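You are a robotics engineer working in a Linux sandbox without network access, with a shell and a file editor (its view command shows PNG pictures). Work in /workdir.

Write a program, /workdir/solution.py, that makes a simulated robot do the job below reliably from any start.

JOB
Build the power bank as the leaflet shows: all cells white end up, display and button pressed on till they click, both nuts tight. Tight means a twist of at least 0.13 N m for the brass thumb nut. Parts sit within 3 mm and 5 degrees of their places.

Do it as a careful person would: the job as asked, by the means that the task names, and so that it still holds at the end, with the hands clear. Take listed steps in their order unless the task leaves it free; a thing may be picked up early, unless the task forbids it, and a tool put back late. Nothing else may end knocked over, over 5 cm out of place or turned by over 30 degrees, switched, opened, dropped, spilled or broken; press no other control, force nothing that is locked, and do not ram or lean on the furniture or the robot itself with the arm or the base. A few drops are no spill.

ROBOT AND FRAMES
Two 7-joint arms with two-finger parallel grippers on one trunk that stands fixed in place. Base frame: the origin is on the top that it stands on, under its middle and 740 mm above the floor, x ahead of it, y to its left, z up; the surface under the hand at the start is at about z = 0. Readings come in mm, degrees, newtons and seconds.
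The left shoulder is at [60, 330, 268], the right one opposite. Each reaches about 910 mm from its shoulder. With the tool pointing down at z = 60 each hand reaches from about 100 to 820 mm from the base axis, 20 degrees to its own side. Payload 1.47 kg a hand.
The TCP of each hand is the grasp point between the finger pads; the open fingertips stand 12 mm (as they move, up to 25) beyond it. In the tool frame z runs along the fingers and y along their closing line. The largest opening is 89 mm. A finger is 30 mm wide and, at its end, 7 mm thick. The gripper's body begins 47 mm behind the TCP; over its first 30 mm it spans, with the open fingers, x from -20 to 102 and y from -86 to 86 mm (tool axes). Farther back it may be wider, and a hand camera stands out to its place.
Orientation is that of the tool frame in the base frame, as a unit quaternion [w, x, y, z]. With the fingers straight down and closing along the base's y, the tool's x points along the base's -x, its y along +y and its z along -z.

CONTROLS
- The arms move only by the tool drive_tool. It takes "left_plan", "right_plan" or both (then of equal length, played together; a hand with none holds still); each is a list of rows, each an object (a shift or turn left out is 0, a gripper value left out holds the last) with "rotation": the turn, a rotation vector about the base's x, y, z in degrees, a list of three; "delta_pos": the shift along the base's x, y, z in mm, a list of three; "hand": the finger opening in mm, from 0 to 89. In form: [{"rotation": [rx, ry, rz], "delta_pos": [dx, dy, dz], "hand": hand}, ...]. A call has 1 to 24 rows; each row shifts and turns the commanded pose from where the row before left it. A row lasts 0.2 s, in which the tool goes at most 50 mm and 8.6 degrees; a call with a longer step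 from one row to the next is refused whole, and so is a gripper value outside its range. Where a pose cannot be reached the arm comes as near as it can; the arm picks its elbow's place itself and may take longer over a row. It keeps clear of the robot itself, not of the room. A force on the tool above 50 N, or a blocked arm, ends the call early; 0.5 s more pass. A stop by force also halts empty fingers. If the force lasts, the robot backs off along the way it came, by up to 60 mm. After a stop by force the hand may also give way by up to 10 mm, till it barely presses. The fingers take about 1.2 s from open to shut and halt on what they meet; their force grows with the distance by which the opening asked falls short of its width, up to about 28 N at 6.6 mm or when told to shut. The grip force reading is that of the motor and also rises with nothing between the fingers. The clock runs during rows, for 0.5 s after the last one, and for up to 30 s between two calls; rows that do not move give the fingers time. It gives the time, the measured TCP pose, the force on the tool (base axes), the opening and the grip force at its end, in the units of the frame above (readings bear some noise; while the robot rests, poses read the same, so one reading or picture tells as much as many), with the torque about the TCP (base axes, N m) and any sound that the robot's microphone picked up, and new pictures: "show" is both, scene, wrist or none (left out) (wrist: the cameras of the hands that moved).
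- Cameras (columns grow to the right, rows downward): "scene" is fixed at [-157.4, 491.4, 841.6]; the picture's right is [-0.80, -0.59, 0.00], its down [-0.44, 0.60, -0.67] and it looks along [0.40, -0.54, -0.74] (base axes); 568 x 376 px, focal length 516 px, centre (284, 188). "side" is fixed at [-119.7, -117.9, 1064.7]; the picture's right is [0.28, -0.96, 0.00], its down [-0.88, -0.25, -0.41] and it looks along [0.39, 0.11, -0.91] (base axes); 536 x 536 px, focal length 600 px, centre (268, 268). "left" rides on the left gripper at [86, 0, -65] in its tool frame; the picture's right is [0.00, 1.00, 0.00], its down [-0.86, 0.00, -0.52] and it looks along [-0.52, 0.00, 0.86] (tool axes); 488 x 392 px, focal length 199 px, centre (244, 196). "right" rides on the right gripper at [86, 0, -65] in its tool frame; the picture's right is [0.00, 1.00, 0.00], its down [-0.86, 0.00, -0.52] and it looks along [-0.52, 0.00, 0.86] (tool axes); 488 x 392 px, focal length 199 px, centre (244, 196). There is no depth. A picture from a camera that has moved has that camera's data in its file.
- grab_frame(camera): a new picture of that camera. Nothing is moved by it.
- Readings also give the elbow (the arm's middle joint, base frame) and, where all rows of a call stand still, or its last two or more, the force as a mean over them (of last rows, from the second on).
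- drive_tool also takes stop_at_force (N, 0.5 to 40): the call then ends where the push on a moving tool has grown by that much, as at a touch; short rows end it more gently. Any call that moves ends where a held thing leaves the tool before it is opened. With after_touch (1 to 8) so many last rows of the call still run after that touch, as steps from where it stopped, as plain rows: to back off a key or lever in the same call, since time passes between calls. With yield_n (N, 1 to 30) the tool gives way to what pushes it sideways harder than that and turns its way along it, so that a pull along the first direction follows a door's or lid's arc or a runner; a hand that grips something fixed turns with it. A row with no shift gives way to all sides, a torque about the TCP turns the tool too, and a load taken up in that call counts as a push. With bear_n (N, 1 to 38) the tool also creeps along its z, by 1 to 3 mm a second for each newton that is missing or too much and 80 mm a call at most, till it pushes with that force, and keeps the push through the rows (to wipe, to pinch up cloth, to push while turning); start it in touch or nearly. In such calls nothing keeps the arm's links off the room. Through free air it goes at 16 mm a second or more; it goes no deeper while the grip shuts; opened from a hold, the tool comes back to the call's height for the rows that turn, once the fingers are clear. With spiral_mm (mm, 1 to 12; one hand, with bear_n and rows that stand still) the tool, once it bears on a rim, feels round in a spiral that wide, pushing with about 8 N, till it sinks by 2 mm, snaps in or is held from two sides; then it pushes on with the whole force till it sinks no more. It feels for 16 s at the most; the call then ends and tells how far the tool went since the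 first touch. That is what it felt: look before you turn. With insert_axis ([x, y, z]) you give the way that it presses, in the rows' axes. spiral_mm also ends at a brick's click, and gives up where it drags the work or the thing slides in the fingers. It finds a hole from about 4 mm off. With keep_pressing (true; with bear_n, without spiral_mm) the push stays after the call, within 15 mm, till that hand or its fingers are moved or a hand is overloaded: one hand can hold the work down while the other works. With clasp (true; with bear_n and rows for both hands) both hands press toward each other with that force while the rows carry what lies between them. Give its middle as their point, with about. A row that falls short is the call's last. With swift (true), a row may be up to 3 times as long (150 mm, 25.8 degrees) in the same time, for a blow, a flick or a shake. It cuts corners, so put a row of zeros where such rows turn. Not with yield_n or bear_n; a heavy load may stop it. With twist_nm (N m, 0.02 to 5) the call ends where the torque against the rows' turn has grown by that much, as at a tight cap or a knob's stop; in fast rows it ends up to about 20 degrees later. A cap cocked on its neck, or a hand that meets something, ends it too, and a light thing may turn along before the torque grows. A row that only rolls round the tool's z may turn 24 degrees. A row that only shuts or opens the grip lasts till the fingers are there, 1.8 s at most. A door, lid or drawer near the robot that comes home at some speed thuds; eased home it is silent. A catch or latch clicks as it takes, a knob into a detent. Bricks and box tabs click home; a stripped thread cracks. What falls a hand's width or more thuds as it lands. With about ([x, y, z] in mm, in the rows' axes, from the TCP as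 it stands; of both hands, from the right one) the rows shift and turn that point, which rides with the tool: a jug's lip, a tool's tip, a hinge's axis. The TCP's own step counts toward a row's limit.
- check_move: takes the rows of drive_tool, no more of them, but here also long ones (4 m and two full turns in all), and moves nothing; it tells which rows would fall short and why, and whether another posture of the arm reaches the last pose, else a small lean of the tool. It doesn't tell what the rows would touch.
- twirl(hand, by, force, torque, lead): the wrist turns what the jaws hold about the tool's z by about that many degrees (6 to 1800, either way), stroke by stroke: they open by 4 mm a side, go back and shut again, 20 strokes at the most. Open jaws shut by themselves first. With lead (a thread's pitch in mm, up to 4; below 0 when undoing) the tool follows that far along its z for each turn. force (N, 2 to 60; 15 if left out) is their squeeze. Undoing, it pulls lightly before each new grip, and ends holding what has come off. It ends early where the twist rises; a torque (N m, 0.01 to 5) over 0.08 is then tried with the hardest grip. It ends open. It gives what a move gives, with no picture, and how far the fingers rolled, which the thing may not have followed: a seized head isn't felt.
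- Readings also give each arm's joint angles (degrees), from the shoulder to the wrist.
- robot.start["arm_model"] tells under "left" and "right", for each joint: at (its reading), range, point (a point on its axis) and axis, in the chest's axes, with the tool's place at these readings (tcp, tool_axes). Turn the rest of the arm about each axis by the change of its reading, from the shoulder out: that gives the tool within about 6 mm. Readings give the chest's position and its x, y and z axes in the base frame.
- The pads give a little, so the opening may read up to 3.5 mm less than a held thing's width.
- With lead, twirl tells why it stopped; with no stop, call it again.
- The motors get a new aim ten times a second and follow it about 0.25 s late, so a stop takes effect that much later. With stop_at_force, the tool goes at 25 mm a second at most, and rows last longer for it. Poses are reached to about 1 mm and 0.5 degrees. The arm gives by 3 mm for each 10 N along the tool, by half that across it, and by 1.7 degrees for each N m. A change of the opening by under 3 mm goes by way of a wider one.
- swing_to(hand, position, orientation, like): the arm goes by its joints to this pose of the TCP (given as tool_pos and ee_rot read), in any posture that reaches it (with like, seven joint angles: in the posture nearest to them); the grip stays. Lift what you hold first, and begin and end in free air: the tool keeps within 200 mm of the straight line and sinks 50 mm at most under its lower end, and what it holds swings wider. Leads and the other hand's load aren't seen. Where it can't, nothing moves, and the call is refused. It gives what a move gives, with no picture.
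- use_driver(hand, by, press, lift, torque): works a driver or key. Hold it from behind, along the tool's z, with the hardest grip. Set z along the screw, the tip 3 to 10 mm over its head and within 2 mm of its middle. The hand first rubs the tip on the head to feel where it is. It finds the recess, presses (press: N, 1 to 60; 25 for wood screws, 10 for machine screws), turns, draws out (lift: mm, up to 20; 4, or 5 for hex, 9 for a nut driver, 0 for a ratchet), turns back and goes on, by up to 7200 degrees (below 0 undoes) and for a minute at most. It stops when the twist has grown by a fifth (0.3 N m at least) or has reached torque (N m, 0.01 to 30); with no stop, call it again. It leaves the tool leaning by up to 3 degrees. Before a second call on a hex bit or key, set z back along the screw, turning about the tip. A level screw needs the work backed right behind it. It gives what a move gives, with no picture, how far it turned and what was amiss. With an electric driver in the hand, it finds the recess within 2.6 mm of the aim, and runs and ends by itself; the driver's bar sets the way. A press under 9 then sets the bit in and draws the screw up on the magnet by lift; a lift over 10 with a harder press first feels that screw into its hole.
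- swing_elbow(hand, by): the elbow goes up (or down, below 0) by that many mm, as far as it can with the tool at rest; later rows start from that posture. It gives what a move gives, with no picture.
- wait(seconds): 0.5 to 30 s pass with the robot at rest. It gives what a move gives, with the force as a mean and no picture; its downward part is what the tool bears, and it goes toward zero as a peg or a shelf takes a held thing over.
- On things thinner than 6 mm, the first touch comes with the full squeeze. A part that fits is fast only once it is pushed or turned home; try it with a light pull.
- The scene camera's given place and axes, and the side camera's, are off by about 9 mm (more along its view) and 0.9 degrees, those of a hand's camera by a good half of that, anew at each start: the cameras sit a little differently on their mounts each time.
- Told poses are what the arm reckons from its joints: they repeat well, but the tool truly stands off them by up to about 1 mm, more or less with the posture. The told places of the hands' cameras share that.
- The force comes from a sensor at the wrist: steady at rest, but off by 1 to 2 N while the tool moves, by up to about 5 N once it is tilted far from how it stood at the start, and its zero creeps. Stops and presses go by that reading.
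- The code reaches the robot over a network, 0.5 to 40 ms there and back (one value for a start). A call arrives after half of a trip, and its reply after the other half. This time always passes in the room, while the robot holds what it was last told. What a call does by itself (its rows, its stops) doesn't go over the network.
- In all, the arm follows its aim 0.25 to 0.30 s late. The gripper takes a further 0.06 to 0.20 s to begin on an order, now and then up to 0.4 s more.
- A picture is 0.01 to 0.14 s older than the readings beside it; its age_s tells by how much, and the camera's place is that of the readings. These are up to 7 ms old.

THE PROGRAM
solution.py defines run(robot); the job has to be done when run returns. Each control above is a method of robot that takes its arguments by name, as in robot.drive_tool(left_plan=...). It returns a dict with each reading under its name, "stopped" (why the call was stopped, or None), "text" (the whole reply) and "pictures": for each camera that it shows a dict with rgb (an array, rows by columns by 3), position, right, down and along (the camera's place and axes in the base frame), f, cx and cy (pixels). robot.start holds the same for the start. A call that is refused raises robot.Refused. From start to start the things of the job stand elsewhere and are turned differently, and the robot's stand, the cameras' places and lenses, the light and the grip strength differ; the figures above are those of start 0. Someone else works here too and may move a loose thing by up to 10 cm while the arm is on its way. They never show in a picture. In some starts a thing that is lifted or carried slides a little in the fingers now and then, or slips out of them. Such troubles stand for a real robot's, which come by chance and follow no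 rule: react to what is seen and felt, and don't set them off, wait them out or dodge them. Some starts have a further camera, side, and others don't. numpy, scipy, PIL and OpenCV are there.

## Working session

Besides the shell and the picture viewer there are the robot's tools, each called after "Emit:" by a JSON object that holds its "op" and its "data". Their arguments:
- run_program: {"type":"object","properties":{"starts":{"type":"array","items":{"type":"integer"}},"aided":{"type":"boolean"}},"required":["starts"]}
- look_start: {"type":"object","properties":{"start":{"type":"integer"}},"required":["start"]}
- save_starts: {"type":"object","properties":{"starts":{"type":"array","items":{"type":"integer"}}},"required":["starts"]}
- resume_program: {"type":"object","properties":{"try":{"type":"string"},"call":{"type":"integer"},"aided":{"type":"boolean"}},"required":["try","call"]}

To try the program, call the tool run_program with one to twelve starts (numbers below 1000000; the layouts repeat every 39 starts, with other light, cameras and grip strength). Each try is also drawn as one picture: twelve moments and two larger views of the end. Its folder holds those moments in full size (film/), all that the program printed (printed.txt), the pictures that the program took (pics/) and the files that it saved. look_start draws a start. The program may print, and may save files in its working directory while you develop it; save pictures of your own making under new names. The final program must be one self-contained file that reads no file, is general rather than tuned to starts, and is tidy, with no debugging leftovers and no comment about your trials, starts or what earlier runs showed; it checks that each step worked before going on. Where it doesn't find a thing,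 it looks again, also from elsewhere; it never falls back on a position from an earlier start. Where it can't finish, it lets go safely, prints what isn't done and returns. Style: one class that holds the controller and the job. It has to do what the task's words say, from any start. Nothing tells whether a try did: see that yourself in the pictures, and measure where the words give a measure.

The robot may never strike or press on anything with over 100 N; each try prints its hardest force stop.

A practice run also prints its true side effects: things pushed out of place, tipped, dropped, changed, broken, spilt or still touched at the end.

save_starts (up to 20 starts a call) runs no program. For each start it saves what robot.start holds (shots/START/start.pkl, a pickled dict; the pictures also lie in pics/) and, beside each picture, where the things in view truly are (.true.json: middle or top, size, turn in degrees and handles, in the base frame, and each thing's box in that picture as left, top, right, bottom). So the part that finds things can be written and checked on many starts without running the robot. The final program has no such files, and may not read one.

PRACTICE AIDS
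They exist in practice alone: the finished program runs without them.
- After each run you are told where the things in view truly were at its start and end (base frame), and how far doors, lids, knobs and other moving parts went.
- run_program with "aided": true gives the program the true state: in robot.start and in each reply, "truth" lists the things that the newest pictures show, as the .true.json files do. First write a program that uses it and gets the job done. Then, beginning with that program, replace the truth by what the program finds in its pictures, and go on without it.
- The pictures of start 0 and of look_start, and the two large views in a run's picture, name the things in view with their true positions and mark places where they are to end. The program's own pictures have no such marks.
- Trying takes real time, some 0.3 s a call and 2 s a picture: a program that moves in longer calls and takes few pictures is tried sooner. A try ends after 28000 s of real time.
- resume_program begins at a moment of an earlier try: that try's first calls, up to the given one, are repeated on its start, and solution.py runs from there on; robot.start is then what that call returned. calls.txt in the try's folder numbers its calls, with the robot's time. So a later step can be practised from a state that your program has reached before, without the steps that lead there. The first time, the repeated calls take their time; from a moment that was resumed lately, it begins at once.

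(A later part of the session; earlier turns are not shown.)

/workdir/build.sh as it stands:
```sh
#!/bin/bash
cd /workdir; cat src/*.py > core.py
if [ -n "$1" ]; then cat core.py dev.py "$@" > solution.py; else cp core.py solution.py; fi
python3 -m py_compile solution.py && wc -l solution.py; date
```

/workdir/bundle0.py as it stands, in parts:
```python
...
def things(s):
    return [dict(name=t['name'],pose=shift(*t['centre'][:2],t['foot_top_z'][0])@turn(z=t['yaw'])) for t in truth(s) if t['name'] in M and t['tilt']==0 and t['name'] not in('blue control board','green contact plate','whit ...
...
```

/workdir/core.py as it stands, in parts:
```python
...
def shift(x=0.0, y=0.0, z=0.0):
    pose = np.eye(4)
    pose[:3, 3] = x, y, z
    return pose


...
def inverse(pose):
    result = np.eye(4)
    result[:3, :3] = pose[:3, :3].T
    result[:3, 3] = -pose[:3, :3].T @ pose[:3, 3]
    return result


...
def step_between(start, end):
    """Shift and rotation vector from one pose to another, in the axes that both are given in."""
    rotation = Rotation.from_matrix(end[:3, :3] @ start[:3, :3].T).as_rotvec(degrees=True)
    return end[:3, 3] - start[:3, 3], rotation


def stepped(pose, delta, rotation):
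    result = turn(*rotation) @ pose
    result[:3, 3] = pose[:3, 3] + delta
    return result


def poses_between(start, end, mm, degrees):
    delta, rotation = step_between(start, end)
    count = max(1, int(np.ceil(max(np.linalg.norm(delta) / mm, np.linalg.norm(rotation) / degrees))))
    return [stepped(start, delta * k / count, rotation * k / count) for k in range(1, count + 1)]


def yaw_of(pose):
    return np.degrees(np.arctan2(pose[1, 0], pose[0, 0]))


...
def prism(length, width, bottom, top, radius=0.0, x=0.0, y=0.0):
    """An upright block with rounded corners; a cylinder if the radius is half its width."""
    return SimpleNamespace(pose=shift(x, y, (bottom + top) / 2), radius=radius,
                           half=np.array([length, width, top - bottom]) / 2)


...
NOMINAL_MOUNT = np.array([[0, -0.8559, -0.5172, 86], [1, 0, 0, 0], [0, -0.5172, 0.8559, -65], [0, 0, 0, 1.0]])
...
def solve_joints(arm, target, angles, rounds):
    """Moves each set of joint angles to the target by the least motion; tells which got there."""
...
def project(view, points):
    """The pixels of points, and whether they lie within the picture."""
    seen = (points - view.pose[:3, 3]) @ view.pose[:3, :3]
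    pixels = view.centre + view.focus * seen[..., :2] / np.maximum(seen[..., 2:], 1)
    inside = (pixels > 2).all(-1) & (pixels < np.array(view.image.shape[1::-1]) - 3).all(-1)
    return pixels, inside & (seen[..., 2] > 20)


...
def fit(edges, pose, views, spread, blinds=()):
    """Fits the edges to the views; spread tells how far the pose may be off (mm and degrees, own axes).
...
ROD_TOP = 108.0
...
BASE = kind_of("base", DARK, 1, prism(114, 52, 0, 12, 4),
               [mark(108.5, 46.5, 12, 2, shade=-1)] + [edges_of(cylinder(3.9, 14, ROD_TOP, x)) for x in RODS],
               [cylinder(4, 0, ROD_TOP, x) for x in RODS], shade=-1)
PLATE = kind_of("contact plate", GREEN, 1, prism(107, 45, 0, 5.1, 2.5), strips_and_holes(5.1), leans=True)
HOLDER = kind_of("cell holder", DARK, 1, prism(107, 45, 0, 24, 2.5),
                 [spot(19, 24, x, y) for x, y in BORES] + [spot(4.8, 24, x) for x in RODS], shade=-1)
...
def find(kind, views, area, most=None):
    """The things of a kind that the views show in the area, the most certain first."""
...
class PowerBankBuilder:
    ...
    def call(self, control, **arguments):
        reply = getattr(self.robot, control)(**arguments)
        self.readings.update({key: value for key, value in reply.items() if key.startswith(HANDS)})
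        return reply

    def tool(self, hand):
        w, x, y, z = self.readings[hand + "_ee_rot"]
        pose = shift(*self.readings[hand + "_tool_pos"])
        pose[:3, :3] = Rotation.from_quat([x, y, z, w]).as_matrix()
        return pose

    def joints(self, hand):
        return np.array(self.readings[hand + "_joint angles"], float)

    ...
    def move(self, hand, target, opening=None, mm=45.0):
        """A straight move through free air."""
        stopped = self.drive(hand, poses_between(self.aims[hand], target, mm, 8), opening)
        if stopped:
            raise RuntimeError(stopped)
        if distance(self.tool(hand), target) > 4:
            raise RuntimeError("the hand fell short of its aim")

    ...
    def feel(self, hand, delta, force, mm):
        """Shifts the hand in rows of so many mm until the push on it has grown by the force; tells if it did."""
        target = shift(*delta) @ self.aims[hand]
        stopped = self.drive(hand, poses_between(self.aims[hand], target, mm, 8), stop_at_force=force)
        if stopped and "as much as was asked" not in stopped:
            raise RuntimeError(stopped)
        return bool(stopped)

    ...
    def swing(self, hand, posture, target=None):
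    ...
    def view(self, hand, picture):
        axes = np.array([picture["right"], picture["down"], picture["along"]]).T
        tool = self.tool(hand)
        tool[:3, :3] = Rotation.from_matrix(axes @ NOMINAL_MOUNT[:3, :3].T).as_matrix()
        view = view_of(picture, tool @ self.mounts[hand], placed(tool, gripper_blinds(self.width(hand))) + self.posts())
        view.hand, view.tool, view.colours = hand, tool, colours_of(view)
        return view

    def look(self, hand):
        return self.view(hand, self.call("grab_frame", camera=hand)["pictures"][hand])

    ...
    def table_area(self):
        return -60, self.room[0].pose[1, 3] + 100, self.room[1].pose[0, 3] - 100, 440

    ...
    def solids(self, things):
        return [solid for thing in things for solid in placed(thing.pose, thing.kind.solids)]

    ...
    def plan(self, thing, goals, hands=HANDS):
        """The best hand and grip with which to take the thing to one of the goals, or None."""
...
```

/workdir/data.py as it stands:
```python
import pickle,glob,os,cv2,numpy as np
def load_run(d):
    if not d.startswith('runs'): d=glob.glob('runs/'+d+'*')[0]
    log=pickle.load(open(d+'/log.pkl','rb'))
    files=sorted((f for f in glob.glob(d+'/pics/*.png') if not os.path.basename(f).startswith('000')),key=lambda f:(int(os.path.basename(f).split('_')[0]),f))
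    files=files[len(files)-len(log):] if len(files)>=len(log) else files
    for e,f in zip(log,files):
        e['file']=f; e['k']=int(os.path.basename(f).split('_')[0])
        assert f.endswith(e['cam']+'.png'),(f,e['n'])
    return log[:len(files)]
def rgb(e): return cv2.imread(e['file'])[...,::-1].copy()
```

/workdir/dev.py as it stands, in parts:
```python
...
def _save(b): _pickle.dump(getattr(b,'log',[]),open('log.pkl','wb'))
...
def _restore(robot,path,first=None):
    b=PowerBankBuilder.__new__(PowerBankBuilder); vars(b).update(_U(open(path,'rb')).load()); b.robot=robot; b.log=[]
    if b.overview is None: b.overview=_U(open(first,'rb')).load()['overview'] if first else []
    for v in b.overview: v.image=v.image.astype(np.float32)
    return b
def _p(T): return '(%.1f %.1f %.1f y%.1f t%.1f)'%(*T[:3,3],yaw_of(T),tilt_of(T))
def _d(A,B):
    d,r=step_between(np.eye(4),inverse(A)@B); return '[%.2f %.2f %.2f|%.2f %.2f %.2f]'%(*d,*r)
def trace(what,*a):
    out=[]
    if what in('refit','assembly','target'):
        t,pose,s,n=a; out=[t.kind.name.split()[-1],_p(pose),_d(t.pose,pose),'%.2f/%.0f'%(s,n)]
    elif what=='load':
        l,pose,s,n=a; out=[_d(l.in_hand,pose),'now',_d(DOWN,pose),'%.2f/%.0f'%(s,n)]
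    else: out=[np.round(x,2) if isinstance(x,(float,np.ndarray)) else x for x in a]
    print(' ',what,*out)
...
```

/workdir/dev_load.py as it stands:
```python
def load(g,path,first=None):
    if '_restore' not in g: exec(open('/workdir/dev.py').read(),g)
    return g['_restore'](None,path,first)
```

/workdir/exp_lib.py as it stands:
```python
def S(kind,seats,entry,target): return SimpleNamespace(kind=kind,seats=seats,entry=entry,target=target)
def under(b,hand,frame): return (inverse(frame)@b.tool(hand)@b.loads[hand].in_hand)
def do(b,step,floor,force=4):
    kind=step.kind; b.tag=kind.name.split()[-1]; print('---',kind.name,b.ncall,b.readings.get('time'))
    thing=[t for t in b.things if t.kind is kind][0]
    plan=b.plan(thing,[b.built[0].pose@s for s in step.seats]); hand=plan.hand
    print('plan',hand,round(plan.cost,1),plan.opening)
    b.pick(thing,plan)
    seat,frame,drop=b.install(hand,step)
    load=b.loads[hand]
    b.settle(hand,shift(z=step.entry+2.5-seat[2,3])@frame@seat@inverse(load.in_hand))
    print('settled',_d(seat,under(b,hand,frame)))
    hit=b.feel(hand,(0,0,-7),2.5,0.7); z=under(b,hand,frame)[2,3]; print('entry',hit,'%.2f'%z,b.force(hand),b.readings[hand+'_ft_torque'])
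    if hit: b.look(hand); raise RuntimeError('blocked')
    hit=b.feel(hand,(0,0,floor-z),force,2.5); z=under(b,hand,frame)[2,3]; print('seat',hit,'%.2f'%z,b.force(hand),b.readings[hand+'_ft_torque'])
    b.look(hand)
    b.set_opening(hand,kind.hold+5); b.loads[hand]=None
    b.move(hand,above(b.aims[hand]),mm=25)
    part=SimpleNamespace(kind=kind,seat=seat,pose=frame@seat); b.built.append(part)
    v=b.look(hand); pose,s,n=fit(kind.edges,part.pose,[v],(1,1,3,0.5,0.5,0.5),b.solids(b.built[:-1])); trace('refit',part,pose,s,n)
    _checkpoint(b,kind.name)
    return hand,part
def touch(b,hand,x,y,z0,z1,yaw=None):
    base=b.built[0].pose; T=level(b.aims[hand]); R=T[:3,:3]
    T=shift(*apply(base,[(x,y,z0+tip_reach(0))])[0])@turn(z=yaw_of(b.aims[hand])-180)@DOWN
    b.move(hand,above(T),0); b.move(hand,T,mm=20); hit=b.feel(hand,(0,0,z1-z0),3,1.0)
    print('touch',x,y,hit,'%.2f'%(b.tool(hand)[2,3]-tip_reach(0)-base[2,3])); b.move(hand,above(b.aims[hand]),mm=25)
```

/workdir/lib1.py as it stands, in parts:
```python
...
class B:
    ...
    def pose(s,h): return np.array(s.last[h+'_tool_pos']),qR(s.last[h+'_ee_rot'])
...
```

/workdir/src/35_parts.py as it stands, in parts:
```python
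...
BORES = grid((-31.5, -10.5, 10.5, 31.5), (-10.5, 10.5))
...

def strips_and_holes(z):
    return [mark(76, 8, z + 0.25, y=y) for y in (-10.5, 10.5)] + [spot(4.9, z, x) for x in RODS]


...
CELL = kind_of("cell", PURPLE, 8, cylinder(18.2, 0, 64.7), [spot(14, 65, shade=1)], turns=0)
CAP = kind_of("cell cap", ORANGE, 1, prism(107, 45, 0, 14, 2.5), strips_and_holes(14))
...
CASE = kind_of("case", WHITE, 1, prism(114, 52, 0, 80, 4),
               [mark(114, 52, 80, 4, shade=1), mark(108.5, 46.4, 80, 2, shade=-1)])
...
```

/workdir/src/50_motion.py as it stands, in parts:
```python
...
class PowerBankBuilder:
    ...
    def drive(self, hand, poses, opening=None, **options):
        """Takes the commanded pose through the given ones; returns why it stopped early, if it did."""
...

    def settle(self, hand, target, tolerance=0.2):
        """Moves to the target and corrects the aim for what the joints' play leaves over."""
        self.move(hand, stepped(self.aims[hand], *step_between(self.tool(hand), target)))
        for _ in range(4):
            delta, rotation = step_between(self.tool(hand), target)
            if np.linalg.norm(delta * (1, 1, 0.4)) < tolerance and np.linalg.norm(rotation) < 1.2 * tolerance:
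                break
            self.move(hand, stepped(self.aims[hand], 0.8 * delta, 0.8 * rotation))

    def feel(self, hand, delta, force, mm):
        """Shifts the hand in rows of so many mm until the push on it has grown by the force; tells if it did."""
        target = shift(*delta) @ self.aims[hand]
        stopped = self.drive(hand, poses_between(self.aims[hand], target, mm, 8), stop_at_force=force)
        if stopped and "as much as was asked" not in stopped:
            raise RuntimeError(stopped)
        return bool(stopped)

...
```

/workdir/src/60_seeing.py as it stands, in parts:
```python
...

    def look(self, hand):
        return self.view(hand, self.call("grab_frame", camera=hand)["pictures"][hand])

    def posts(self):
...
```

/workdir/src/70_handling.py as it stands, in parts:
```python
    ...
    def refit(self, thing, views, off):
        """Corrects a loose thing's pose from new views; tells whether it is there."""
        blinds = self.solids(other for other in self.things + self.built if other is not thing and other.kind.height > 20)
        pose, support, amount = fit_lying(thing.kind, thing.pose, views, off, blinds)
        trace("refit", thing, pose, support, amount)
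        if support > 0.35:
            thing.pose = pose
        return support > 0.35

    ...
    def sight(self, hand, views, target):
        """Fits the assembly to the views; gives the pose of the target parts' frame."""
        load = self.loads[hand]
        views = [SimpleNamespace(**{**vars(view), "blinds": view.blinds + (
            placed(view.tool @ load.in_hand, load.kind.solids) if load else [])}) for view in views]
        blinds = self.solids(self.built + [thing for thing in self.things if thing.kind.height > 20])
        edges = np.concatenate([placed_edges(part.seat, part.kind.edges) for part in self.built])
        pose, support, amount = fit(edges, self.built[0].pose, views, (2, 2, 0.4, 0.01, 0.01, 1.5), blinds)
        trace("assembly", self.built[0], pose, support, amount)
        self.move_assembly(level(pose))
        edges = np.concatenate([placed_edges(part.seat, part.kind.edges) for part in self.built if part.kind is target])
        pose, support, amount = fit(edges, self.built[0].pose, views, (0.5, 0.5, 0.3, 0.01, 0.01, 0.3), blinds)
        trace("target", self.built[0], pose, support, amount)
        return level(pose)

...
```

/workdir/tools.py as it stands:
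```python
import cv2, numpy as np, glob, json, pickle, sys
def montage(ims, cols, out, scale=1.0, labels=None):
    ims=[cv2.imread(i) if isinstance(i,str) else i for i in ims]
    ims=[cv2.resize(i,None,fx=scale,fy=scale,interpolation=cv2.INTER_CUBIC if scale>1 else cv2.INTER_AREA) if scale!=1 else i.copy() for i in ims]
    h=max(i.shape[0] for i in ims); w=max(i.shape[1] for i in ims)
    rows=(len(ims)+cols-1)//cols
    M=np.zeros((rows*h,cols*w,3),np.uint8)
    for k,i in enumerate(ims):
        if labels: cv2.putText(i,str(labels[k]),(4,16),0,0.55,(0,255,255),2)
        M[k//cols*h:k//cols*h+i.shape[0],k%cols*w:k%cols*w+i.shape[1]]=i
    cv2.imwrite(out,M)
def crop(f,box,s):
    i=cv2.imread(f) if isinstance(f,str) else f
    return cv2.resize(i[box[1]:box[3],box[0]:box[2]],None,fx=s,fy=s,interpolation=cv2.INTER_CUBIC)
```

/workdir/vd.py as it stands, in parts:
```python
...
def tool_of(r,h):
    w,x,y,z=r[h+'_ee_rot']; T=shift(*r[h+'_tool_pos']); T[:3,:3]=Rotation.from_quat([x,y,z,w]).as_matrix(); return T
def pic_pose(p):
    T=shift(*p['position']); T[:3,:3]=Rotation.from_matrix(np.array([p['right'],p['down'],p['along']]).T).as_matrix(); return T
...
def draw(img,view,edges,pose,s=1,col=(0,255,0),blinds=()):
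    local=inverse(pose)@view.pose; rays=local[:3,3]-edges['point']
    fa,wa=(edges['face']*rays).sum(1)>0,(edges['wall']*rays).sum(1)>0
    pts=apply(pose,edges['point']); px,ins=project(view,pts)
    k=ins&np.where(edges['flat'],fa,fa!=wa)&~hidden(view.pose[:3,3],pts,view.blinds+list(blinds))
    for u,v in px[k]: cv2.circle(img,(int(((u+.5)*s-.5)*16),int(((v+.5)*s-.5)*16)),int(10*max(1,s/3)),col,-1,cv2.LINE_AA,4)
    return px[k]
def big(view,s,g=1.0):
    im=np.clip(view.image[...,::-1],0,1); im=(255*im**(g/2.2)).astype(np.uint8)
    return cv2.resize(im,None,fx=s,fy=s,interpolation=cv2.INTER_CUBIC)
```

Emit:
{"op": "resume_program", "data": {"try": "012_start1", "call": 85}}

```text
start 1: the program ran to its end; ended at 175 s after 7 calls; force stops 0; side effects: none; picture: runs/013_start1/film.png
truly, at the start (base frame, mm): power bank base middle [174.0, 30.0, 54.0], turned -13.0 degrees; green contact plate middle [179.0, -114.0, 7.0], turned -110.0 degrees; black cell holder middle [78.0, -120.0, 12.0], turned 104.0 degrees; purple cell middle [255.0, 268.0, 33.0], turned -90.0 degrees; purple cell middle [255.0, 217.0, 33.0], turned -43.0 degrees; purple cell middle [255.0, 168.0, 33.0], turned 4.0 degrees; purple cell middle [255.0, 117.0, 33.0], turned 51.0 degrees; purple cell middle [234.0, 313.0, 33.0], turned -74.0 degrees; purple cell middle [205.0, 217.0, 33.0], turned 145.0 degrees; purple cell middle [205.0, 168.0, 33.0], turned -168.0 degrees; purple cell middle [205.0, 117.0, 33.0], turned -121.0 degrees; orange cell cap middle [292.0, -183.0, 7.0], turned -71.0 degrees; white spacer middle [159.0, -215.0, 5.0], turned 158.0 degrees; white spacer middle [261.0, -38.0, 5.0], turned 45.0 degrees; blue control board middle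 [321.0, 249.0, 13.0], turned -83.0 degrees; silver case middle [393.0, 38.0, 40.0], turned 54.0 degrees
truly, at the end (base frame, mm): power bank base middle [174.0, 30.0, 54.0], turned -13.0 degrees; green contact plate middle [172.0, -108.0, 3.0], turned -109.0 degrees; black cell holder middle [78.0, -120.0, 12.0], turned 104.0 degrees; purple cell middle [255.0, 268.0, 33.0], turned -90.0 degrees; purple cell middle [255.0, 217.0, 33.0], turned -43.0 degrees; purple cell middle [255.0, 168.0, 33.0], turned 4.0 degrees; purple cell middle [255.0, 117.0, 33.0], turned 51.0 degrees; purple cell middle [234.0, 313.0, 33.0], turned -74.0 degrees; purple cell middle [205.0, 217.0, 33.0], turned 145.0 degrees; purple cell middle [205.0, 168.0, 33.0], turned -168.0 degrees; purple cell middle [205.0, 117.0, 33.0], turned -121.0 degrees; orange cell cap middle [292.0, -183.0, 7.0], turned -71.0 degrees; white spacer middle [159.0, -215.0, 5.0], turned 158.0 degrees; white spacer middle [261.0, -38.0, 5.0], turned 45.0 degrees; blue control board middle [321.0, 249.0, 13.0], turned -83.0 degrees; silver case middle [393.0, 38.0, 40.0], turned 54.0 degrees
start 140.2 44.8 26.2 [0.1 0.  0. ]  load [-1.16 -0.08 0.23|-0.10 -0.31 0.14] now [-1.16 -0.08 -23.16|-0.10 -0.31 0.14] 0.78/269
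waited 172.3 44.8 25.6 [ 0.4  0.1 -0.1]  load [-0.02 0.00 0.01|-0.06 -0.01 0.01] now [-1.18 -0.08 -23.14|-0.17 -0.31 0.16] 0.78/269
moved 173.4 44.8 25.5 [-0.2  0.  -0.2]  load [0.02 -0.01 -0.02|-0.12 -0.04 -0.00] now [-1.16 -0.09 -23.17|-0.28 -0.35 0.15] 0.79/269
  STOP 91 stopped in row 2 (left hand): the held thing left the tool; the commanded pose is now the measured one
  extra 91 {'heard': 'thud'}
moved 174.8 12.5 1.5 [ 0.1 -0.1 -0.1]  load [-0.06 -0.21 -0.67|-0.01 0.18 0.38] now [-1.21 -0.31 -23.84|-0.30 -0.17 0.53] 0.14/152
```

```bash
cd /workdir && cat > exp_a.py <<'E'
def run(robot):
    b=_restore(robot,'/workdir/runs/007_start5/state_0062.pkl')
    try:
        base=[t for t in b.things if t.kind is BASE][0]; b.things.remove(base); base.seat=np.eye(4); b.built=[base]
        for t in b.things: t.failed=[]
        th=[t for t in b.things if t.kind is PLATE][0]; th.pose=find(PLATE,b.overview,b.table_area())[0].pose; print(_p(th.pose))
        hand,part=do(b,S(PLATE,[shift(z=3)],ROD_TOP,BASE),0)
        touch(b,hand,0,0,20,0)
        do(b,S(HOLDER,[shift(z=8)],ROD_TOP,BASE),0)
    finally: _save(b)
E
./build.sh exp_lib.py exp_a.py
```

```text
1308 solution.py
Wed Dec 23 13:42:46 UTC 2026
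```

Emit:
{"op": "resume_program", "data": {"try": "007_start5", "call": 62}}

```text
start 5: the program ran to its end; ended at 238 s after 78 calls; force stops 0; side effects: none; picture: runs/014_start5/film.png
truly, at the start (base frame, mm): power bank base middle [174.0, -24.0, 54.0], turned 170.0 degrees; green contact plate middle [171.0, -143.0, 8.0], turned -119.0 degrees; black cell holder middle [333.0, -146.0, 12.0], turned -64.0 degrees; purple cell middle [317.0, 315.0, 33.0], turned -166.0 degrees; purple cell middle [255.0, 217.0, 33.0], turned -43.0 degrees; purple cell middle [255.0, 167.0, 33.0], turned 4.0 degrees; purple cell middle [335.0, -24.0, 33.0], turned -143.0 degrees; purple cell middle [98.0, 127.0, 33.0], turned 57.0 degrees; purple cell middle [205.0, 217.0, 33.0], turned 145.0 degrees; purple cell middle [205.0, 167.0, 33.0], turned -168.0 degrees; purple cell middle [205.0, 117.0, 33.0], turned -121.0 degrees; orange cell cap middle [331.0, -353.0, 7.0], turned -153.0 degrees; white spacer middle [436.0, -153.0, 5.0], turned -25.0 degrees; white spacer middle [384.0, -60.0, 5.0], turned 11.0 degrees; blue control board middle [306.0, 187.0, 11.0], turned -92.0 degrees; silver case middle [411.0, 34.0, 40.0], turned 80.0 degrees
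truly, at the end (base frame, mm): power bank base middle [174.0, -23.0, 54.0], turned 170.0 degrees; green contact plate middle [174.0, -23.0, 6.0], turned -10.0 degrees; black cell holder middle [174.0, -23.0, 20.0], turned -10.0 degrees; purple cell middle [317.0, 315.0, 33.0], turned -166.0 degrees; purple cell middle [255.0, 217.0, 33.0], turned -43.0 degrees; purple cell middle [255.0, 167.0, 33.0], turned 4.0 degrees; purple cell middle [335.0, -24.0, 33.0], turned -143.0 degrees; purple cell middle [98.0, 127.0, 33.0], turned 57.0 degrees; purple cell middle [205.0, 217.0, 33.0], turned 145.0 degrees; purple cell middle [205.0, 167.0, 33.0], turned -168.0 degrees; purple cell middle [205.0, 117.0, 33.0], turned -121.0 degrees; orange cell cap middle [331.0, -353.0, 7.0], turned -153.0 degrees; white spacer middle [436.0, -153.0, 5.0], turned -25.0 degrees; white spacer middle [384.0, -60.0, 5.0], turned 11.0 degrees; blue control board middle [306.0, 187.0, 11.0], turned -92.0 degrees; silver case middle [411.0, 34.0, 40.0], turned 80.0 degrees
(171.4 -143.6 5.6 y61.2 t12.6)
--- contact plate 62 133.7
plan left 6.3 54
  refit plate (171.8 -142.1 3.7 y61.3 t11.1) [1.50 0.80 -1.72|1.52 -0.02 0.09] 0.74/275
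  refit plate (171.8 -142.7 5.5 y61.4 t13.0) [-0.51 -0.55 1.72|-1.91 -0.11 0.02] 0.66/569
  pick short 0.8 [0.4 0.8 0.2]
  width 45.3 [0.5 0.6 0.2]
  assembly base (173.8 -23.2 0.0 y170.1 t0.0) [-0.22 -0.58 -0.17|-0.00 -0.00 0.14] 0.72/309
  target base (173.8 -23.2 -0.1 y170.1 t0.0) [-0.01 0.01 -0.06|-0.00 -0.00 -0.01] 0.72/309
  load [0.19 -0.00 -0.28|-0.09 0.08 -0.27] now [0.34 -0.00 -24.86|0.07 0.35 0.05] 0.79/273
  assembly base (173.8 -23.3 -0.3 y170.0 t0.0) [-0.02 0.10 -0.29|-0.00 -0.00 -0.12] 0.67/424
  target base (173.8 -23.3 -0.4 y170.0 t0.0) [-0.00 0.02 -0.09|-0.00 -0.00 -0.02] 0.67/425
settled [-0.16 -0.39 106.61|0.46 -0.19 0.10]
entry False 104.01 [ 0.  -0.2 -0.1] [0.03, 0.0, 0.0]
seat True 11.31 [0.1 0.  0.6] [0.02, -0.01, 0.01]
  refit plate (173.8 -23.3 2.6 y170.0 t0.0) [0.00 0.00 0.00|0.00 0.00 0.00] 0.00/0
== checkpoint contact plate call 101 t 187.9
touch 0 0 True 8.04
--- cell holder 105 195.8
plan left 2.4 54
  refit holder (332.7 -145.5 0.0 y115.8 t0.0) [-0.02 -0.52 0.22|0.00 0.00 0.03] 0.76/333
  refit holder (332.9 -145.5 0.6 y115.8 t0.0) [-0.04 -0.11 0.57|0.00 0.00 -0.01] 0.78/691
  pick short 0.23 [ 0.1 -0.4  0.1]
  width 45.3 [ 0.1 -0.5  0.2]
  assembly base (173.7 -23.1 -0.2 y170.3 t0.0) [0.07 -0.18 0.10|0.00 0.00 0.28] 0.69/241
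  target base (173.7 -23.1 -0.1 y170.3 t0.0) [0.00 -0.01 0.05|0.00 0.00 0.01] 0.69/241
  load [0.15 0.02 -0.11|-0.03 -0.06 -0.20] now [0.10 0.02 -32.73|-0.02 0.35 0.18] 0.79/341
  assembly base (173.8 -23.1 -0.1 y170.3 t0.0) [-0.07 -0.02 0.03|-0.00 0.00 0.01] 0.64/369
  target base (173.8 -23.1 -0.1 y170.3 t0.0) [0.00 -0.00 0.01|-0.00 0.00 -0.00] 0.64/369
settled [0.09 0.10 102.60|0.01 0.01 0.04]
entry False 102.80 [ 0.  -0.6 -0.1] [0.06, 0.0, 0.0]
seat True 8.50 [ 0.  -0.7  0.5] [0.07, 0.01, 0.01]
  refit holder (174.3 -22.6 9.0 y170.3 t0.4) [-0.41 -0.56 1.13|0.02 0.37 0.04] 0.69/302
== checkpoint cell holder call 140 t 238.4
```

```bash
cd /workdir && python3 - <<'E'
p='src/35_parts.py'; s=open(p).read()
s=s.replace('''def strips_and_holes(z):''','''def walls(top):
    return ([prism(114, 2.7, 0, top, y=y) for y in (-24.65, 24.65)]
            + [prism(2.7, 52, 0, top, x=x) for x in (-55.65, 55.65)])


def strips_and_holes(z):''')
s=s.replace('''ALONG = ''','''BASE.solids[:1] = [prism(114, 52, 0, 3, 4)] + walls(12)
CASE.solids[:1] = walls(80)
ALONG = ''')
open(p,'w').write(s)
s=open('exp_lib.py').read()
s=s.replace("def do(b,step,floor,force=4):","def do(b,step,floor,force=4,after=None):")
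s=s.replace("    hit=b.feel(hand,(0,0,floor-z)","    if drop: floor=seat[2,3]+drop\n    hit=b.feel(hand,(0,0,floor-z)")
s=s.replace("""    b.look(hand)
    b.set_opening""","""    if after: after(b,hand,frame)
    if not drop: seat=seat.copy(); seat[2,3]=z
    b.set_opening""")
s=s.replace("print('plan',hand,round(plan.cost,1),plan.opening)","")
open('exp_lib.py','w').write(s)
s=open('dev.py').read()
s=s.replace("    out=[]\n","    out=[]\n    if what in QUIET: return\n").replace("def trace(","QUIET=set()\ndef trace(")
open('dev.py','w').write(s)
E
cat > exp_a.py <<'E'
def run(robot):
    b=_restore(robot,'/workdir/runs/014_start5/state_0140.pkl')
    try:
        for x,y in BORES: hand,part=do(b,S(CELL,[shift(x,y,8)],32,HOLDER),0)
        touch(b,hand,10.5,10.5,85,60)
        do(b,S(CAP,[shift(z=62)],ROD_TOP,BASE),50)
    finally: _save(b)
E
./build.sh exp_lib.py exp_a.py
```

```text
1316 solution.py
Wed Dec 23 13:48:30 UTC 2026
```

Emit:
{"op": "resume_program", "data": {"try": "014_start5", "call": 140}}

```text
start 5: the program crashed; ended at 325 s after 73 calls; force stops 0; side effects: none; picture: runs/015_start5/film.png
truly, at the start (base frame, mm): power bank base middle [174.0, -24.0, 54.0], turned 170.0 degrees; green contact plate middle [171.0, -143.0, 8.0], turned -119.0 degrees; black cell holder middle [333.0, -146.0, 12.0], turned -64.0 degrees; purple cell middle [317.0, 315.0, 33.0], turned -166.0 degrees; purple cell middle [255.0, 217.0, 33.0], turned -43.0 degrees; purple cell middle [255.0, 167.0, 33.0], turned 4.0 degrees; purple cell middle [335.0, -24.0, 33.0], turned -143.0 degrees; purple cell middle [98.0, 127.0, 33.0], turned 57.0 degrees; purple cell middle [205.0, 217.0, 33.0], turned 145.0 degrees; purple cell middle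 [205.0, 167.0, 33.0], turned -168.0 degrees; purple cell middle [205.0, 117.0, 33.0], turned -121.0 degrees; orange cell cap middle [331.0, -353.0, 7.0], turned -153.0 degrees; white spacer middle [436.0, -153.0, 5.0], turned -25.0 degrees; white spacer middle [384.0, -60.0, 5.0], turned 11.0 degrees; blue control board middle [306.0, 187.0, 11.0], turned -92.0 degrees; silver case middle [411.0, 34.0, 40.0], turned 80.0 degrees
truly, at the end (base frame, mm): power bank base middle [174.0, -23.0, 54.0], turned 170.0 degrees; green contact plate middle [174.0, -23.0, 6.0], turned -10.0 degrees; black cell holder middle [174.0, -23.0, 20.0], turned -10.0 degrees; purple cell middle [207.0, -18.0, 41.0], turned 111.0 degrees; purple cell middle [255.0, 217.0, 33.0], turned -43.0 degrees; purple cell middle [203.0, -39.0, 41.0], turned 33.0 degrees; purple cell middle [335.0, -24.0, 33.0], turned -143.0 degrees; purple cell middle [98.0, 127.0, 33.0], turned 57.0 degrees; purple cell middle [205.0, 217.0, 33.0], turned 145.0 degrees; purple cell middle [205.0, 167.0, 33.0], turned -168.0 degrees; purple cell middle [205.0, 117.0, 33.0], turned -121.0 degrees; orange cell cap middle [331.0, -353.0, 7.0], turned -153.0 degrees; white spacer middle [436.0, -153.0, 5.0], turned -25.0 degrees; white spacer middle [384.0, -60.0, 5.0], turned 11.0 degrees; blue control board middle [306.0, 187.0, 11.0], turned -92.0 degrees; silver case middle [411.0, 34.0, 40.0], turned 80.0 degrees
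|0.00 0.00 -0.52] 0.60/494
  target base (174.9 -23.6 -0.1 y169.8 t0.0) [-0.04 0.02 0.03|-0.00 -0.00 0.06] 0.62/318
  load [0.50 0.05 -0.54|0.02 -0.17 -0.00] now [0.52 0.05 -77.15|0.02 -0.17 0.05] 0.56/84
  assembly base (174.3 -23.7 -0.3 y169.8 t0.0) [0.50 0.26 -0.12|-0.00 0.00 0.04] 0.48/978
  target base (174.5 -23.9 -0.5 y169.8 t0.0) [-0.18 0.13 -0.23|-0.00 0.00 0.01] 0.51/632
settled [-0.19 -0.04 26.18|0.05 0.09 0.13]
entry False 27.38 [-0.8  0.  -0.4] [-0.01, -0.14, 0.01]
seat True 7.98 [-0.6 -0.3  0.6] [-0.01, -0.11, 0.02]
  refit cell (207.1 -19.0 7.1 y-40.2 t0.1) [-0.32 -0.05 -0.32|0.05 -0.04 0.00] 0.62/58
== checkpoint cell call 175 t 284.6
--- cell 175 284.6
  refit cell (255.5 167.5 0.0 y-2.8 t0.0) [0.27 0.15 -0.01|0.00 0.00 -0.00] 0.44/76
  refit cell (255.5 167.4 -0.1 y-2.8 t0.0) [0.02 -0.06 -0.15|0.00 0.00 -0.00] 0.48/169
  pick short -0.27 [-0.4  0.   0. ]
  width 18.0 [-0.4  0.   0.1]
  assembly base (174.9 -24.3 -0.2 y170.0 t0.0) [-0.65 0.50 0.05|-0.00 0.00 0.20] 0.55/495
  target base (175.0 -24.3 -0.2 y169.9 t0.0) [-0.07 -0.02 0.04|0.00 -0.00 -0.08] 0.58/261
  load [-0.24 0.19 -0.14|0.04 -0.32 0.00] now [-0.36 0.19 -76.96|-0.08 -0.10 0.03] 0.55/82
  assembly base (174.5 -23.2 -0.3 y170.0 t0.0) [0.61 -1.09 -0.07|-0.00 0.00 0.04] 0.32/809
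  target base (174.7 -23.1 -0.5 y170.0 t0.0) [-0.16 -0.11 -0.18|-0.00 0.00 -0.05] 0.41/491
settled [0.12 0.45 26.34|0.30 0.07 -0.36]
entry False 27.94 [-0.6 -0.1 -0.5] [0.01, -0.1, 0.02]
seat False 21.74 [-0.7 -0.2 -0.4] [0.02, -0.12, 0.01]
  refit cell (203.7 -39.4 7.3 y20.0 t0.1) [-0.35 -0.45 -0.16|0.04 -0.05 -0.00] 0.60/58
== checkpoint cell call 206 t 317.4
--- cell 206 317.4
  refit cell (253.6 216.8 0.0 y-2.6 t0.0) [-1.58 -0.60 -0.04|0.00 0.00 0.00] 0.44/77
  refit cell (255.4 217.7 0.1 y-2.6 t0.0) [1.78 0.97 0.05|0.00 0.00 0.00] 0.32/170
Traceback (most recent call last):
  File "solution.py", line 1313, in run
    for x,y in BORES: hand,part=do(b,S(CELL,[shift(x,y,8)],32,HOLDER),0)
                                ~~^^^^^^^^^^^^^^^^^^^^^^^^^^^^^^^^^^^^^^
  File "solution.py", line 1288, in do
    b.pick(thing,plan)
    ~~~~~~^^^^^^^^^^^^
  File "solution.py", line 1146, in pick
    raise RuntimeError("the %s is not where it was" % kind.name)
RuntimeError: the cell is not where it was
```

```bash
cd /workdir && cat > t3.py <<'E'
from vd import *
import dev_load as D
b=D.load(globals(),'runs/015_start5/state_0206.pkl')
log=load_run('015')
def mk(b,e):
    b.readings.update(e['readings']); b.mounts[e['cam']]=e['mount']; return b.view(e['cam'],{**e['pic'],'rgb':rgb(e)})
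ims=[]
for e in log:
    T=tool_of(e['readings'],e['cam']); print(e['n'],e['cam'],e['pic']['age_s'],_d(T@NOMINAL_MOUNT,pic_pose(e['pic'])),_p(T))
th=[t for t in b.things if t.kind is CELL][0]
for e in log[-2:]:
    v=mk(b,e); im=big(v,4)
    for t in b.things:
        if t.kind is CELL:
            px=draw(im,v,CELL.edges,t.pose,4)
    x,y=(project(v,th.pose[:3,3]+(0,0,40))[0]*4).astype(int); ims.append(im[max(0,y-300):y+300,x-400:x+400])
montage(ims,2,'v/a.png')
E
python3 t3.py; tail -12 runs/015_start5/calls.txt
```

```text
147 right 0.1 [0.16 1.04 1.45|0.03 -0.05 -0.03] (315.6 315.7 149.9 y-137.3 t0.0)
150 right 0.108 [0.16 1.30 1.14|0.02 0.05 -0.11] (315.8 314.7 102.7 y-137.4 t0.0)
163 right 0.107 [2.01 -0.37 0.11|-0.10 0.03 -0.01] (270.6 -11.0 202.7 y140.5 t0.3)
166 right 0.106 [2.36 -0.23 0.00|0.07 -0.03 -0.17] (207.7 -19.0 120.0 y139.9 t0.2)
175 right 0.114 [2.01 -0.20 0.21|-0.06 0.05 -0.13] (206.6 -19.3 150.8 y139.9 t0.3)
179 right 0.117 [1.53 0.65 0.78|0.03 0.00 -0.04] (255.7 167.7 150.8 y177.1 t0.3)
182 right 0.101 [1.63 0.73 0.83|0.02 -0.05 -0.01] (255.6 167.8 102.4 y177.1 t0.3)
193 right 0.122 [0.99 1.40 1.24|0.04 -0.01 -0.03] (261.2 -67.5 203.3 y-160.3 t0.3)
196 right 0.126 [1.04 0.99 1.19|-0.05 0.01 -0.17] (203.8 -40.4 120.7 y-160.4 t0.2)
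206 right 0.13 [1.08 0.85 0.97|0.03 0.01 -0.07] (204.5 -39.2 150.8 y-160.3 t0.6)
210 right 0.115 [1.56 0.18 0.83|0.12 0.03 -0.02] (255.4 217.5 150.7 y177.6 t0.3)
213 right 0.113 [1.09 0.48 0.84|-0.01 0.03 -0.12] (254.0 217.8 103.0 y177.5 t0.2)
202 314.1 s drive_tool
203 315.3 s drive_tool
204 316.2 s drive_tool
205 317.4 s drive_tool
206 317.4 s grab_frame
207 320.3 s swing_to
208 321.2 s drive_tool
209 323.1 s swing_to
210 323.1 s grab_frame
211 324.0 s drive_tool
212 324.9 s drive_tool
213 324.9 s grab_frame
```

View /workdir/v/a.png

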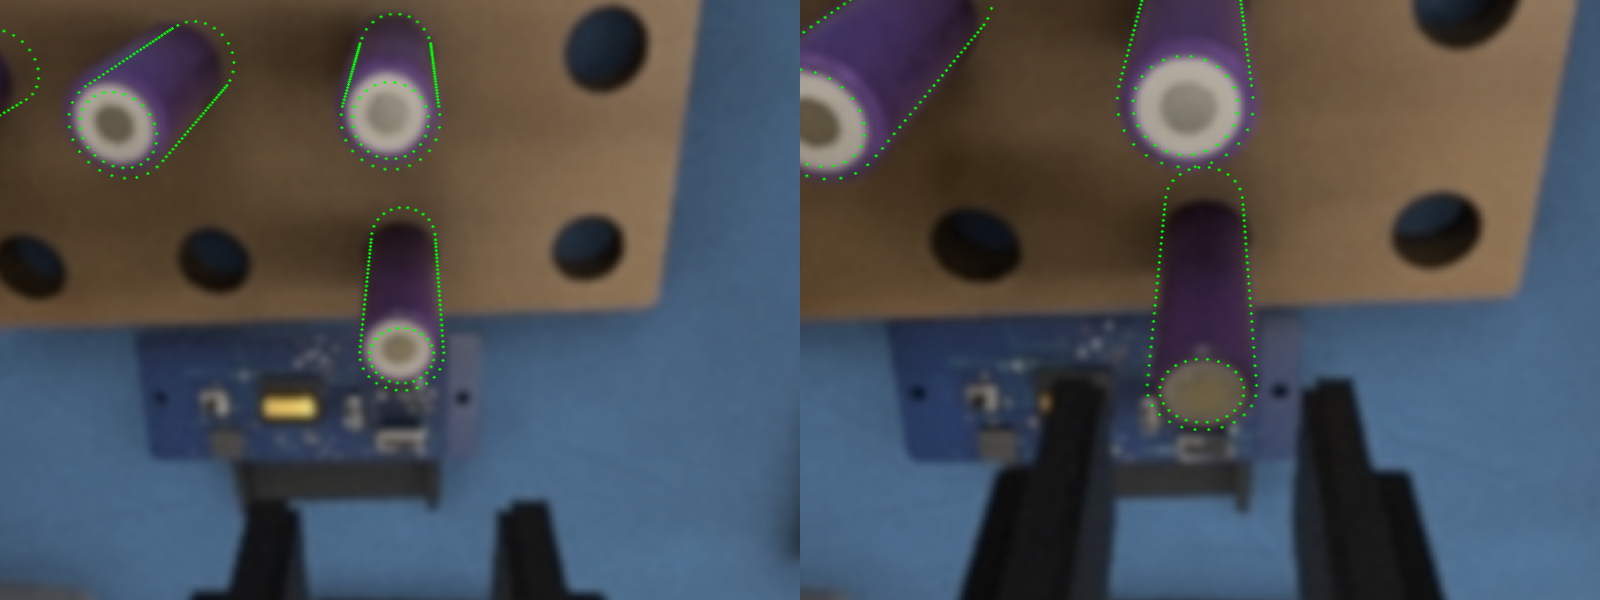

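```bash
cd /workdir && cat > t4.py <<'E'
from vd import *
for r in ('015','014','007_start1'):
  for e in load_run(r)[:14]:
    T=tool_of(e['readings'],e['cam']); P=pic_pose(e['pic']); Tp=P@inverse(NOMINAL_MOUNT)
    print(r,e['n'],e['cam'],e['pic']['age_s'],'world',Tp[:3,3]-T[:3,3],'tool',_d(T,Tp) if '_d' in globals() else (inverse(T)@Tp)[:3,3],T[:3,3],round(yaw_of(T)))
print(e['pic'], e['readings'].keys())
E
python3 t4.py
```

```text
015 147 right 0.1 world [ 1.12  1.17 -0.74] tool [-1.61  0.1   0.74] [315.6 315.7 149.9] -137
015 150 right 0.108 world [ 1.01  1.38 -0.33] tool [-1.68  0.33  0.33] [315.8 314.7 102.7] -137
015 163 right 0.107 world [ 1.21  1.69 -0.14] tool [0.14 2.07 0.13] [270.6 -11.  202.7] 140
015 166 right 0.106 world [ 1.35  2.03 -0.23] tool [0.27 2.42 0.23] [207.7 -19.  120. ] 140
015 175 right 0.114 world [ 1.42  1.68 -0.2 ] tool [-0.01  2.2   0.2 ] [206.6 -19.3 150.8] 140
015 179 right 0.117 world [ 1.    1.52 -0.38] tool [-0.93  1.57  0.37] [255.7 167.7 150.8] 177
015 182 right 0.101 world [ 1.1   1.5  -0.38] tool [-1.03  1.55  0.37] [255.6 167.8 102.4] 177
015 193 right 0.122 world [ 1.36  1.55 -0.39] tool [-1.8  1.   0.4] [261.2 -67.5 203.3] -160
015 196 right 0.126 world [ 1.04  1.62 -0.43] tool [-1.52  1.18  0.43] [203.8 -40.4 120.7] -160
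015 206 right 0.13 world [ 0.74  1.48 -0.44] tool [-1.2   1.14  0.44] [204.5 -39.2 150.8] -160
015 210 right 0.115 world [ 0.51  1.6  -0.81] tool [-0.45  1.63  0.8 ] [255.4 217.5 150.7] 178
015 213 right 0.113 world [ 0.91  1.19 -0.46] tool [-0.86  1.23  0.46] [254.  217.8 103. ] 177
014 68 left 0.118 world [ 0.9   0.61 -0.59] tool [-0.96 -0.35  0.69] [ 166.6 -140.9  150.3] -119
014 71 left 0.127 world [ 0.99  0.4  -0.99] tool [-0.83 -0.47  1.1 ] [ 163.6 -136.8   51.7] -119
014 86 left 0.12 world [ 1.13  0.65 -0.58] tool [ 1.   -0.85  0.58] [137.2  28.6 150.9] -10
014 89 left 0.099 world [ 1.3   0.69 -1.15] tool [ 1.15 -0.91  1.15] [174.  -23.7 145.1] -10
014 98 left 0.11 world [ 1.3   0.51 -0.55] tool [ 1.19 -0.73  0.53] [174.1 -23.5  35.8] -10
014 101 left 0.131 world [ 1.14  0.6  -0.33] tool [ 1.02 -0.79  0.31] [174.6 -23.1 150.5] -10
014 109 left 0.104 world [ 0.81  0.25 -0.52] tool [ 0.13 -0.84  0.52] [ 332.2 -145.7  150.6] -64
014 112 left 0.12 world [ 0.73  0.51 -0.93] tool [-0.14 -0.88  0.93] [ 332.7 -145.8   60.1] -64
014 125 left 0.105 world [ 1.24  0.48 -0.36] tool [ 1.13 -0.7   0.36] [137.3  29.2 159.6] -11
014 128 left 0.102 world [ 1.15  0.68 -0.74] tool [ 1.02 -0.87  0.74] [174.3 -23.  152.5] -10
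014 137 left 0.109 world [ 1.21  0.65 -0.72] tool [ 1.09 -0.85  0.71] [174.2 -22.9  41.1] -10
014 140 left 0.13 world [ 1.11  0.45 -0.84] tool [ 1.02 -0.64  0.83] [174.3 -22.4 151.3] -10
007_start1 4 left 0.014 world [ 1.3  -0.23 -0.35] tool [ 0.42 -1.24  0.36] [219.5 216.1 224.5] -81
007_start1 7 left 0.019 world [ 1.03 -0.13 -0.36] tool [-0.82 -0.64  0.36] [312.3 301.  224.6] -149
007_start1 10 left 0.021 world [ 1.54  0.3  -0.8 ] tool [0.79 1.35 0.81] [190.  141.3 225.2] 70
007_start1 15 right 0.027 world [ 2.23  0.11 -0.36] tool [-1.33 -1.8   0.37] [ 308.6 -200.5  225. ] -124
007_start1 18 right 0.036 world [ 2.65  0.59 -0.36] tool [0.2  2.71 0.36] [ 353.9 -396.9  225.1] 98
007_start1 21 right 0.039 world [ 2.16  0.82 -0.53] tool [1.02 2.07 0.53] [ 305.8 -147.2  225.1] 84
007_start1 24 right 0.035 world [ 2.76  0.63 -0.39] tool [ 2.8  -0.43  0.39] [ 533.4 -246.9  224.9] 4
007_start1 29 right 0.039 world [ 2.38 -0.25 -0.56] tool [ 1.42 -1.93  0.56] [  87.6 -112.3  225.3] -60
007_start1 34 right 0.043 world [ 2.21  0.88 -0.5 ] tool [-0.25  2.36  0.51] [ 261.9 -391.5  224.9] 118
007_start1 39 left 0.023 world [ 1.36 -0.39 -0.69] tool [ 0.72 -1.21  0.69] [214.7 207.5 224.8] -75
007_start1 42 left 0.044 world [ 1.39  0.52 -0.98] tool [0.63 1.35 0.97] [344.  265.8 224.7] 85
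007_start1 45 left 0.03 world [ 1.48  0.36 -0.53] tool [0.63 1.39 0.53] [221.6  93.2 225.3] 79
007_start1 52 right 0.039 world [ 2.74  0.62 -0.48] tool [1.12 2.57 0.49] [ 300.8 -210.7  225.4] 79
007_start1 55 right 0.022 world [ 2.18 -0.11 -0.11] tool [ 0.24 -2.17  0.11] [ 355.2 -315.6  225.3] -87
{'position': array([ 362.6, -401.7,  290. ]), 'right': array([-1.  , -0.06, -0.  ]), 'down': array([-0.05,  0.85,  0.52]), 'along': array([-0.03,  0.52, -0.85]), 'f': 199.4, 'cx': 244.0, 'cy': 196.0, 'age_s': 0.022} dict_keys(['stopped', 'time', 'left_tool_pos', 'left_ee_rot', 'left_ft_force', 'left_ft_torque', 'left_gripper_width', 'left_grasp_force', 'left_joint angles', 'left_elbow', 'right_tool_pos', 'right_ee_rot', 'right_ft_force', 'right_ft_torque', 'right_gripper_width', 'right_grasp_force', 'right_joint angles', 'right_elbow', 'chest position', 'chest axes'])
```

```bash
cd /workdir && cat > exp_b.py <<'E'
def run(robot):
    b=_restore(robot,'/workdir/runs/014_start5/state_0140.pkl'); hand='left'
    try:
        def shots(t):
            T0=b.tool(hand); out=[]
            for k in range(3):
                v=b.look(hand); P=b.last['pictures'][hand]['position']; T=b.tool(hand)
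                pose,s,n=fit(HOLDER.edges,b.built[2].pose,[v],(1,1,0.01,0.01,0.01,0.01))
                print(t,k,'tool',T[:3,3]-T0[:3,3],'cam',P-(T0@NOMINAL_MOUNT)[:3,3],'holder',pose[:2,3],'%.2f'%s); b.call('wait',seconds=0.5+k)
        b.look(hand); print(list(b.last.keys()))
        H=b.aims[hand]
        b.move(hand,shift(-40,60,30)@H); shots('fast')
        b.move(hand,shift(0,0,-20)@H,mm=20); shots('mid')
        b.swing(hand,solve_joints(b.arms[hand],shift(30,-30,20)@H,b.joints(hand),8)[0][0]); shots('swing')
    finally: _save(b)
E
./build.sh exp_lib.py exp_b.py
```

```text
1324 solution.py
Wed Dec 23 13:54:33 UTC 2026
```

Emit:
{"op": "resume_program", "data": {"try": "014_start5", "call": 140}}

```text
start 5: the program ran to its end; ended at 262 s after 22 calls; force stops 0; side effects: none; picture: runs/016_start5/film.png
truly, at the start (base frame, mm): power bank base middle [174.0, -24.0, 54.0], turned 170.0 degrees; green contact plate middle [171.0, -143.0, 8.0], turned -119.0 degrees; black cell holder middle [333.0, -146.0, 12.0], turned -64.0 degrees; purple cell middle [317.0, 315.0, 33.0], turned -166.0 degrees; purple cell middle [255.0, 217.0, 33.0], turned -43.0 degrees; purple cell middle [255.0, 167.0, 33.0], turned 4.0 degrees; purple cell middle [335.0, -24.0, 33.0], turned -143.0 degrees; purple cell middle [98.0, 127.0, 33.0], turned 57.0 degrees; purple cell middle [205.0, 217.0, 33.0], turned 145.0 degrees; purple cell middle [205.0, 167.0, 33.0], turned -168.0 degrees; purple cell middle [205.0, 117.0, 33.0], turned -121.0 degrees; orange cell cap middle [331.0, -353.0, 7.0], turned -153.0 degrees; white spacer middle [436.0, -153.0, 5.0], turned -25.0 degrees; white spacer middle [384.0, -60.0, 5.0], turned 11.0 degrees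; blue control board middle [306.0, 187.0, 11.0], turned -92.0 degrees; silver case middle [411.0, 34.0, 40.0], turned 80.0 degrees
truly, at the end (base frame, mm): power bank base middle [174.0, -23.0, 54.0], turned 170.0 degrees; green contact plate middle [174.0, -23.0, 6.0], turned -10.0 degrees; black cell holder middle [174.0, -23.0, 20.0], turned -10.0 degrees; purple cell middle [317.0, 315.0, 33.0], turned -166.0 degrees; purple cell middle [255.0, 217.0, 33.0], turned -43.0 degrees; purple cell middle [255.0, 167.0, 33.0], turned 4.0 degrees; purple cell middle [335.0, -24.0, 33.0], turned -143.0 degrees; purple cell middle [98.0, 127.0, 33.0], turned 57.0 degrees; purple cell middle [205.0, 217.0, 33.0], turned 145.0 degrees; purple cell middle [205.0, 167.0, 33.0], turned -168.0 degrees; purple cell middle [205.0, 117.0, 33.0], turned -121.0 degrees; orange cell cap middle [331.0, -353.0, 7.0], turned -153.0 degrees; white spacer middle [436.0, -153.0, 5.0], turned -25.0 degrees; white spacer middle [384.0, -60.0, 5.0], turned 11.0 degrees; blue control board middle [306.0, 187.0, 11.0], turned -92.0 degrees; silver case middle [411.0, 34.0, 40.0], turned 80.0 degrees
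['stopped', 'text', 'taken', 'pictures']
fast 0 tool [0. 0. 0.] cam [ 1.17  0.7  -1.07] holder [173.84 -23.34] 0.54
fast 1 tool [ 0.   0.3 -0.5] cam [ 1.17  0.7  -1.67] holder [174.38 -23.41] 0.58
fast 2 tool [ 0.   0.3 -0.5] cam [ 1.17  0.7  -1.67] holder [174.37 -23.4 ] 0.58
mid 0 tool [0. 0. 0.] cam [ 1.06  0.94 -0.97] holder [174.58 -23.34] 0.65
mid 1 tool [-0.3  0.4  0.1] cam [ 0.76  1.34 -0.67] holder [174.39 -23.17] 0.65
mid 2 tool [-0.3  0.4  0.1] cam [ 0.76  1.34 -0.67] holder [174.37 -23.17] 0.64
swing 0 tool [0. 0. 0.] cam [ 1.25  0.61 -0.58] holder [174.21 -23.61] 0.72
swing 1 tool [-0.2  0.1  0. ] cam [ 0.95  0.71 -0.48] holder [174.04 -23.26] 0.74
swing 2 tool [-0.2  0.   0. ] cam [ 0.95  0.71 -0.48] holder [174.02 -23.32] 0.74
```

```bash
cd /workdir && python3 - <<'E'
p='src/60_seeing.py'; s=open(p).read()
s=s.replace('''    def look(self, hand):
''','''    def look(self, hand):
        self.call("wait", seconds=0.5)
''')
open(p,'w').write(s)
p='src/50_motion.py'; s=open(p).read()
a=s.index("    def settle("); z=s.index("    def feel(")
s=s[:a]+'''    def settle(self, hand, target, tolerance=0.2):
        """Moves to the target and corrects the aim for what the joints' play leaves over."""
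        for gain in (1, 0.8, 0.8, 0.7, 0.6, 0.5):
            delta, rotation = step_between(self.tool(hand), target)
            if np.linalg.norm(delta * (1, 1, 0.3)) < tolerance and np.linalg.norm(rotation) < 1.2 * tolerance:
                break
            aim = stepped(self.aims[hand], gain * delta, gain * rotation)
            stopped = self.drive(hand, poses_between(self.aims[hand], aim, 12, 4) + [aim, aim])
            if stopped:
                raise RuntimeError(stopped)

'''+s[z:]
open(p,'w').write(s)
p='src/70_handling.py'; s=open(p).read()
s=s.replace(" if other is not thing and other.kind.height > 20)"," if other is not thing)")
s=s.replace("self.solids(self.built + [thing for thing in self.things if thing.kind.height > 20])","self.solids(self.built + self.things)")
open(p,'w').write(s)
E
./build.sh exp_lib.py exp_a.py
```

```text
1319 solution.py
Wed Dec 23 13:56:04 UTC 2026
```

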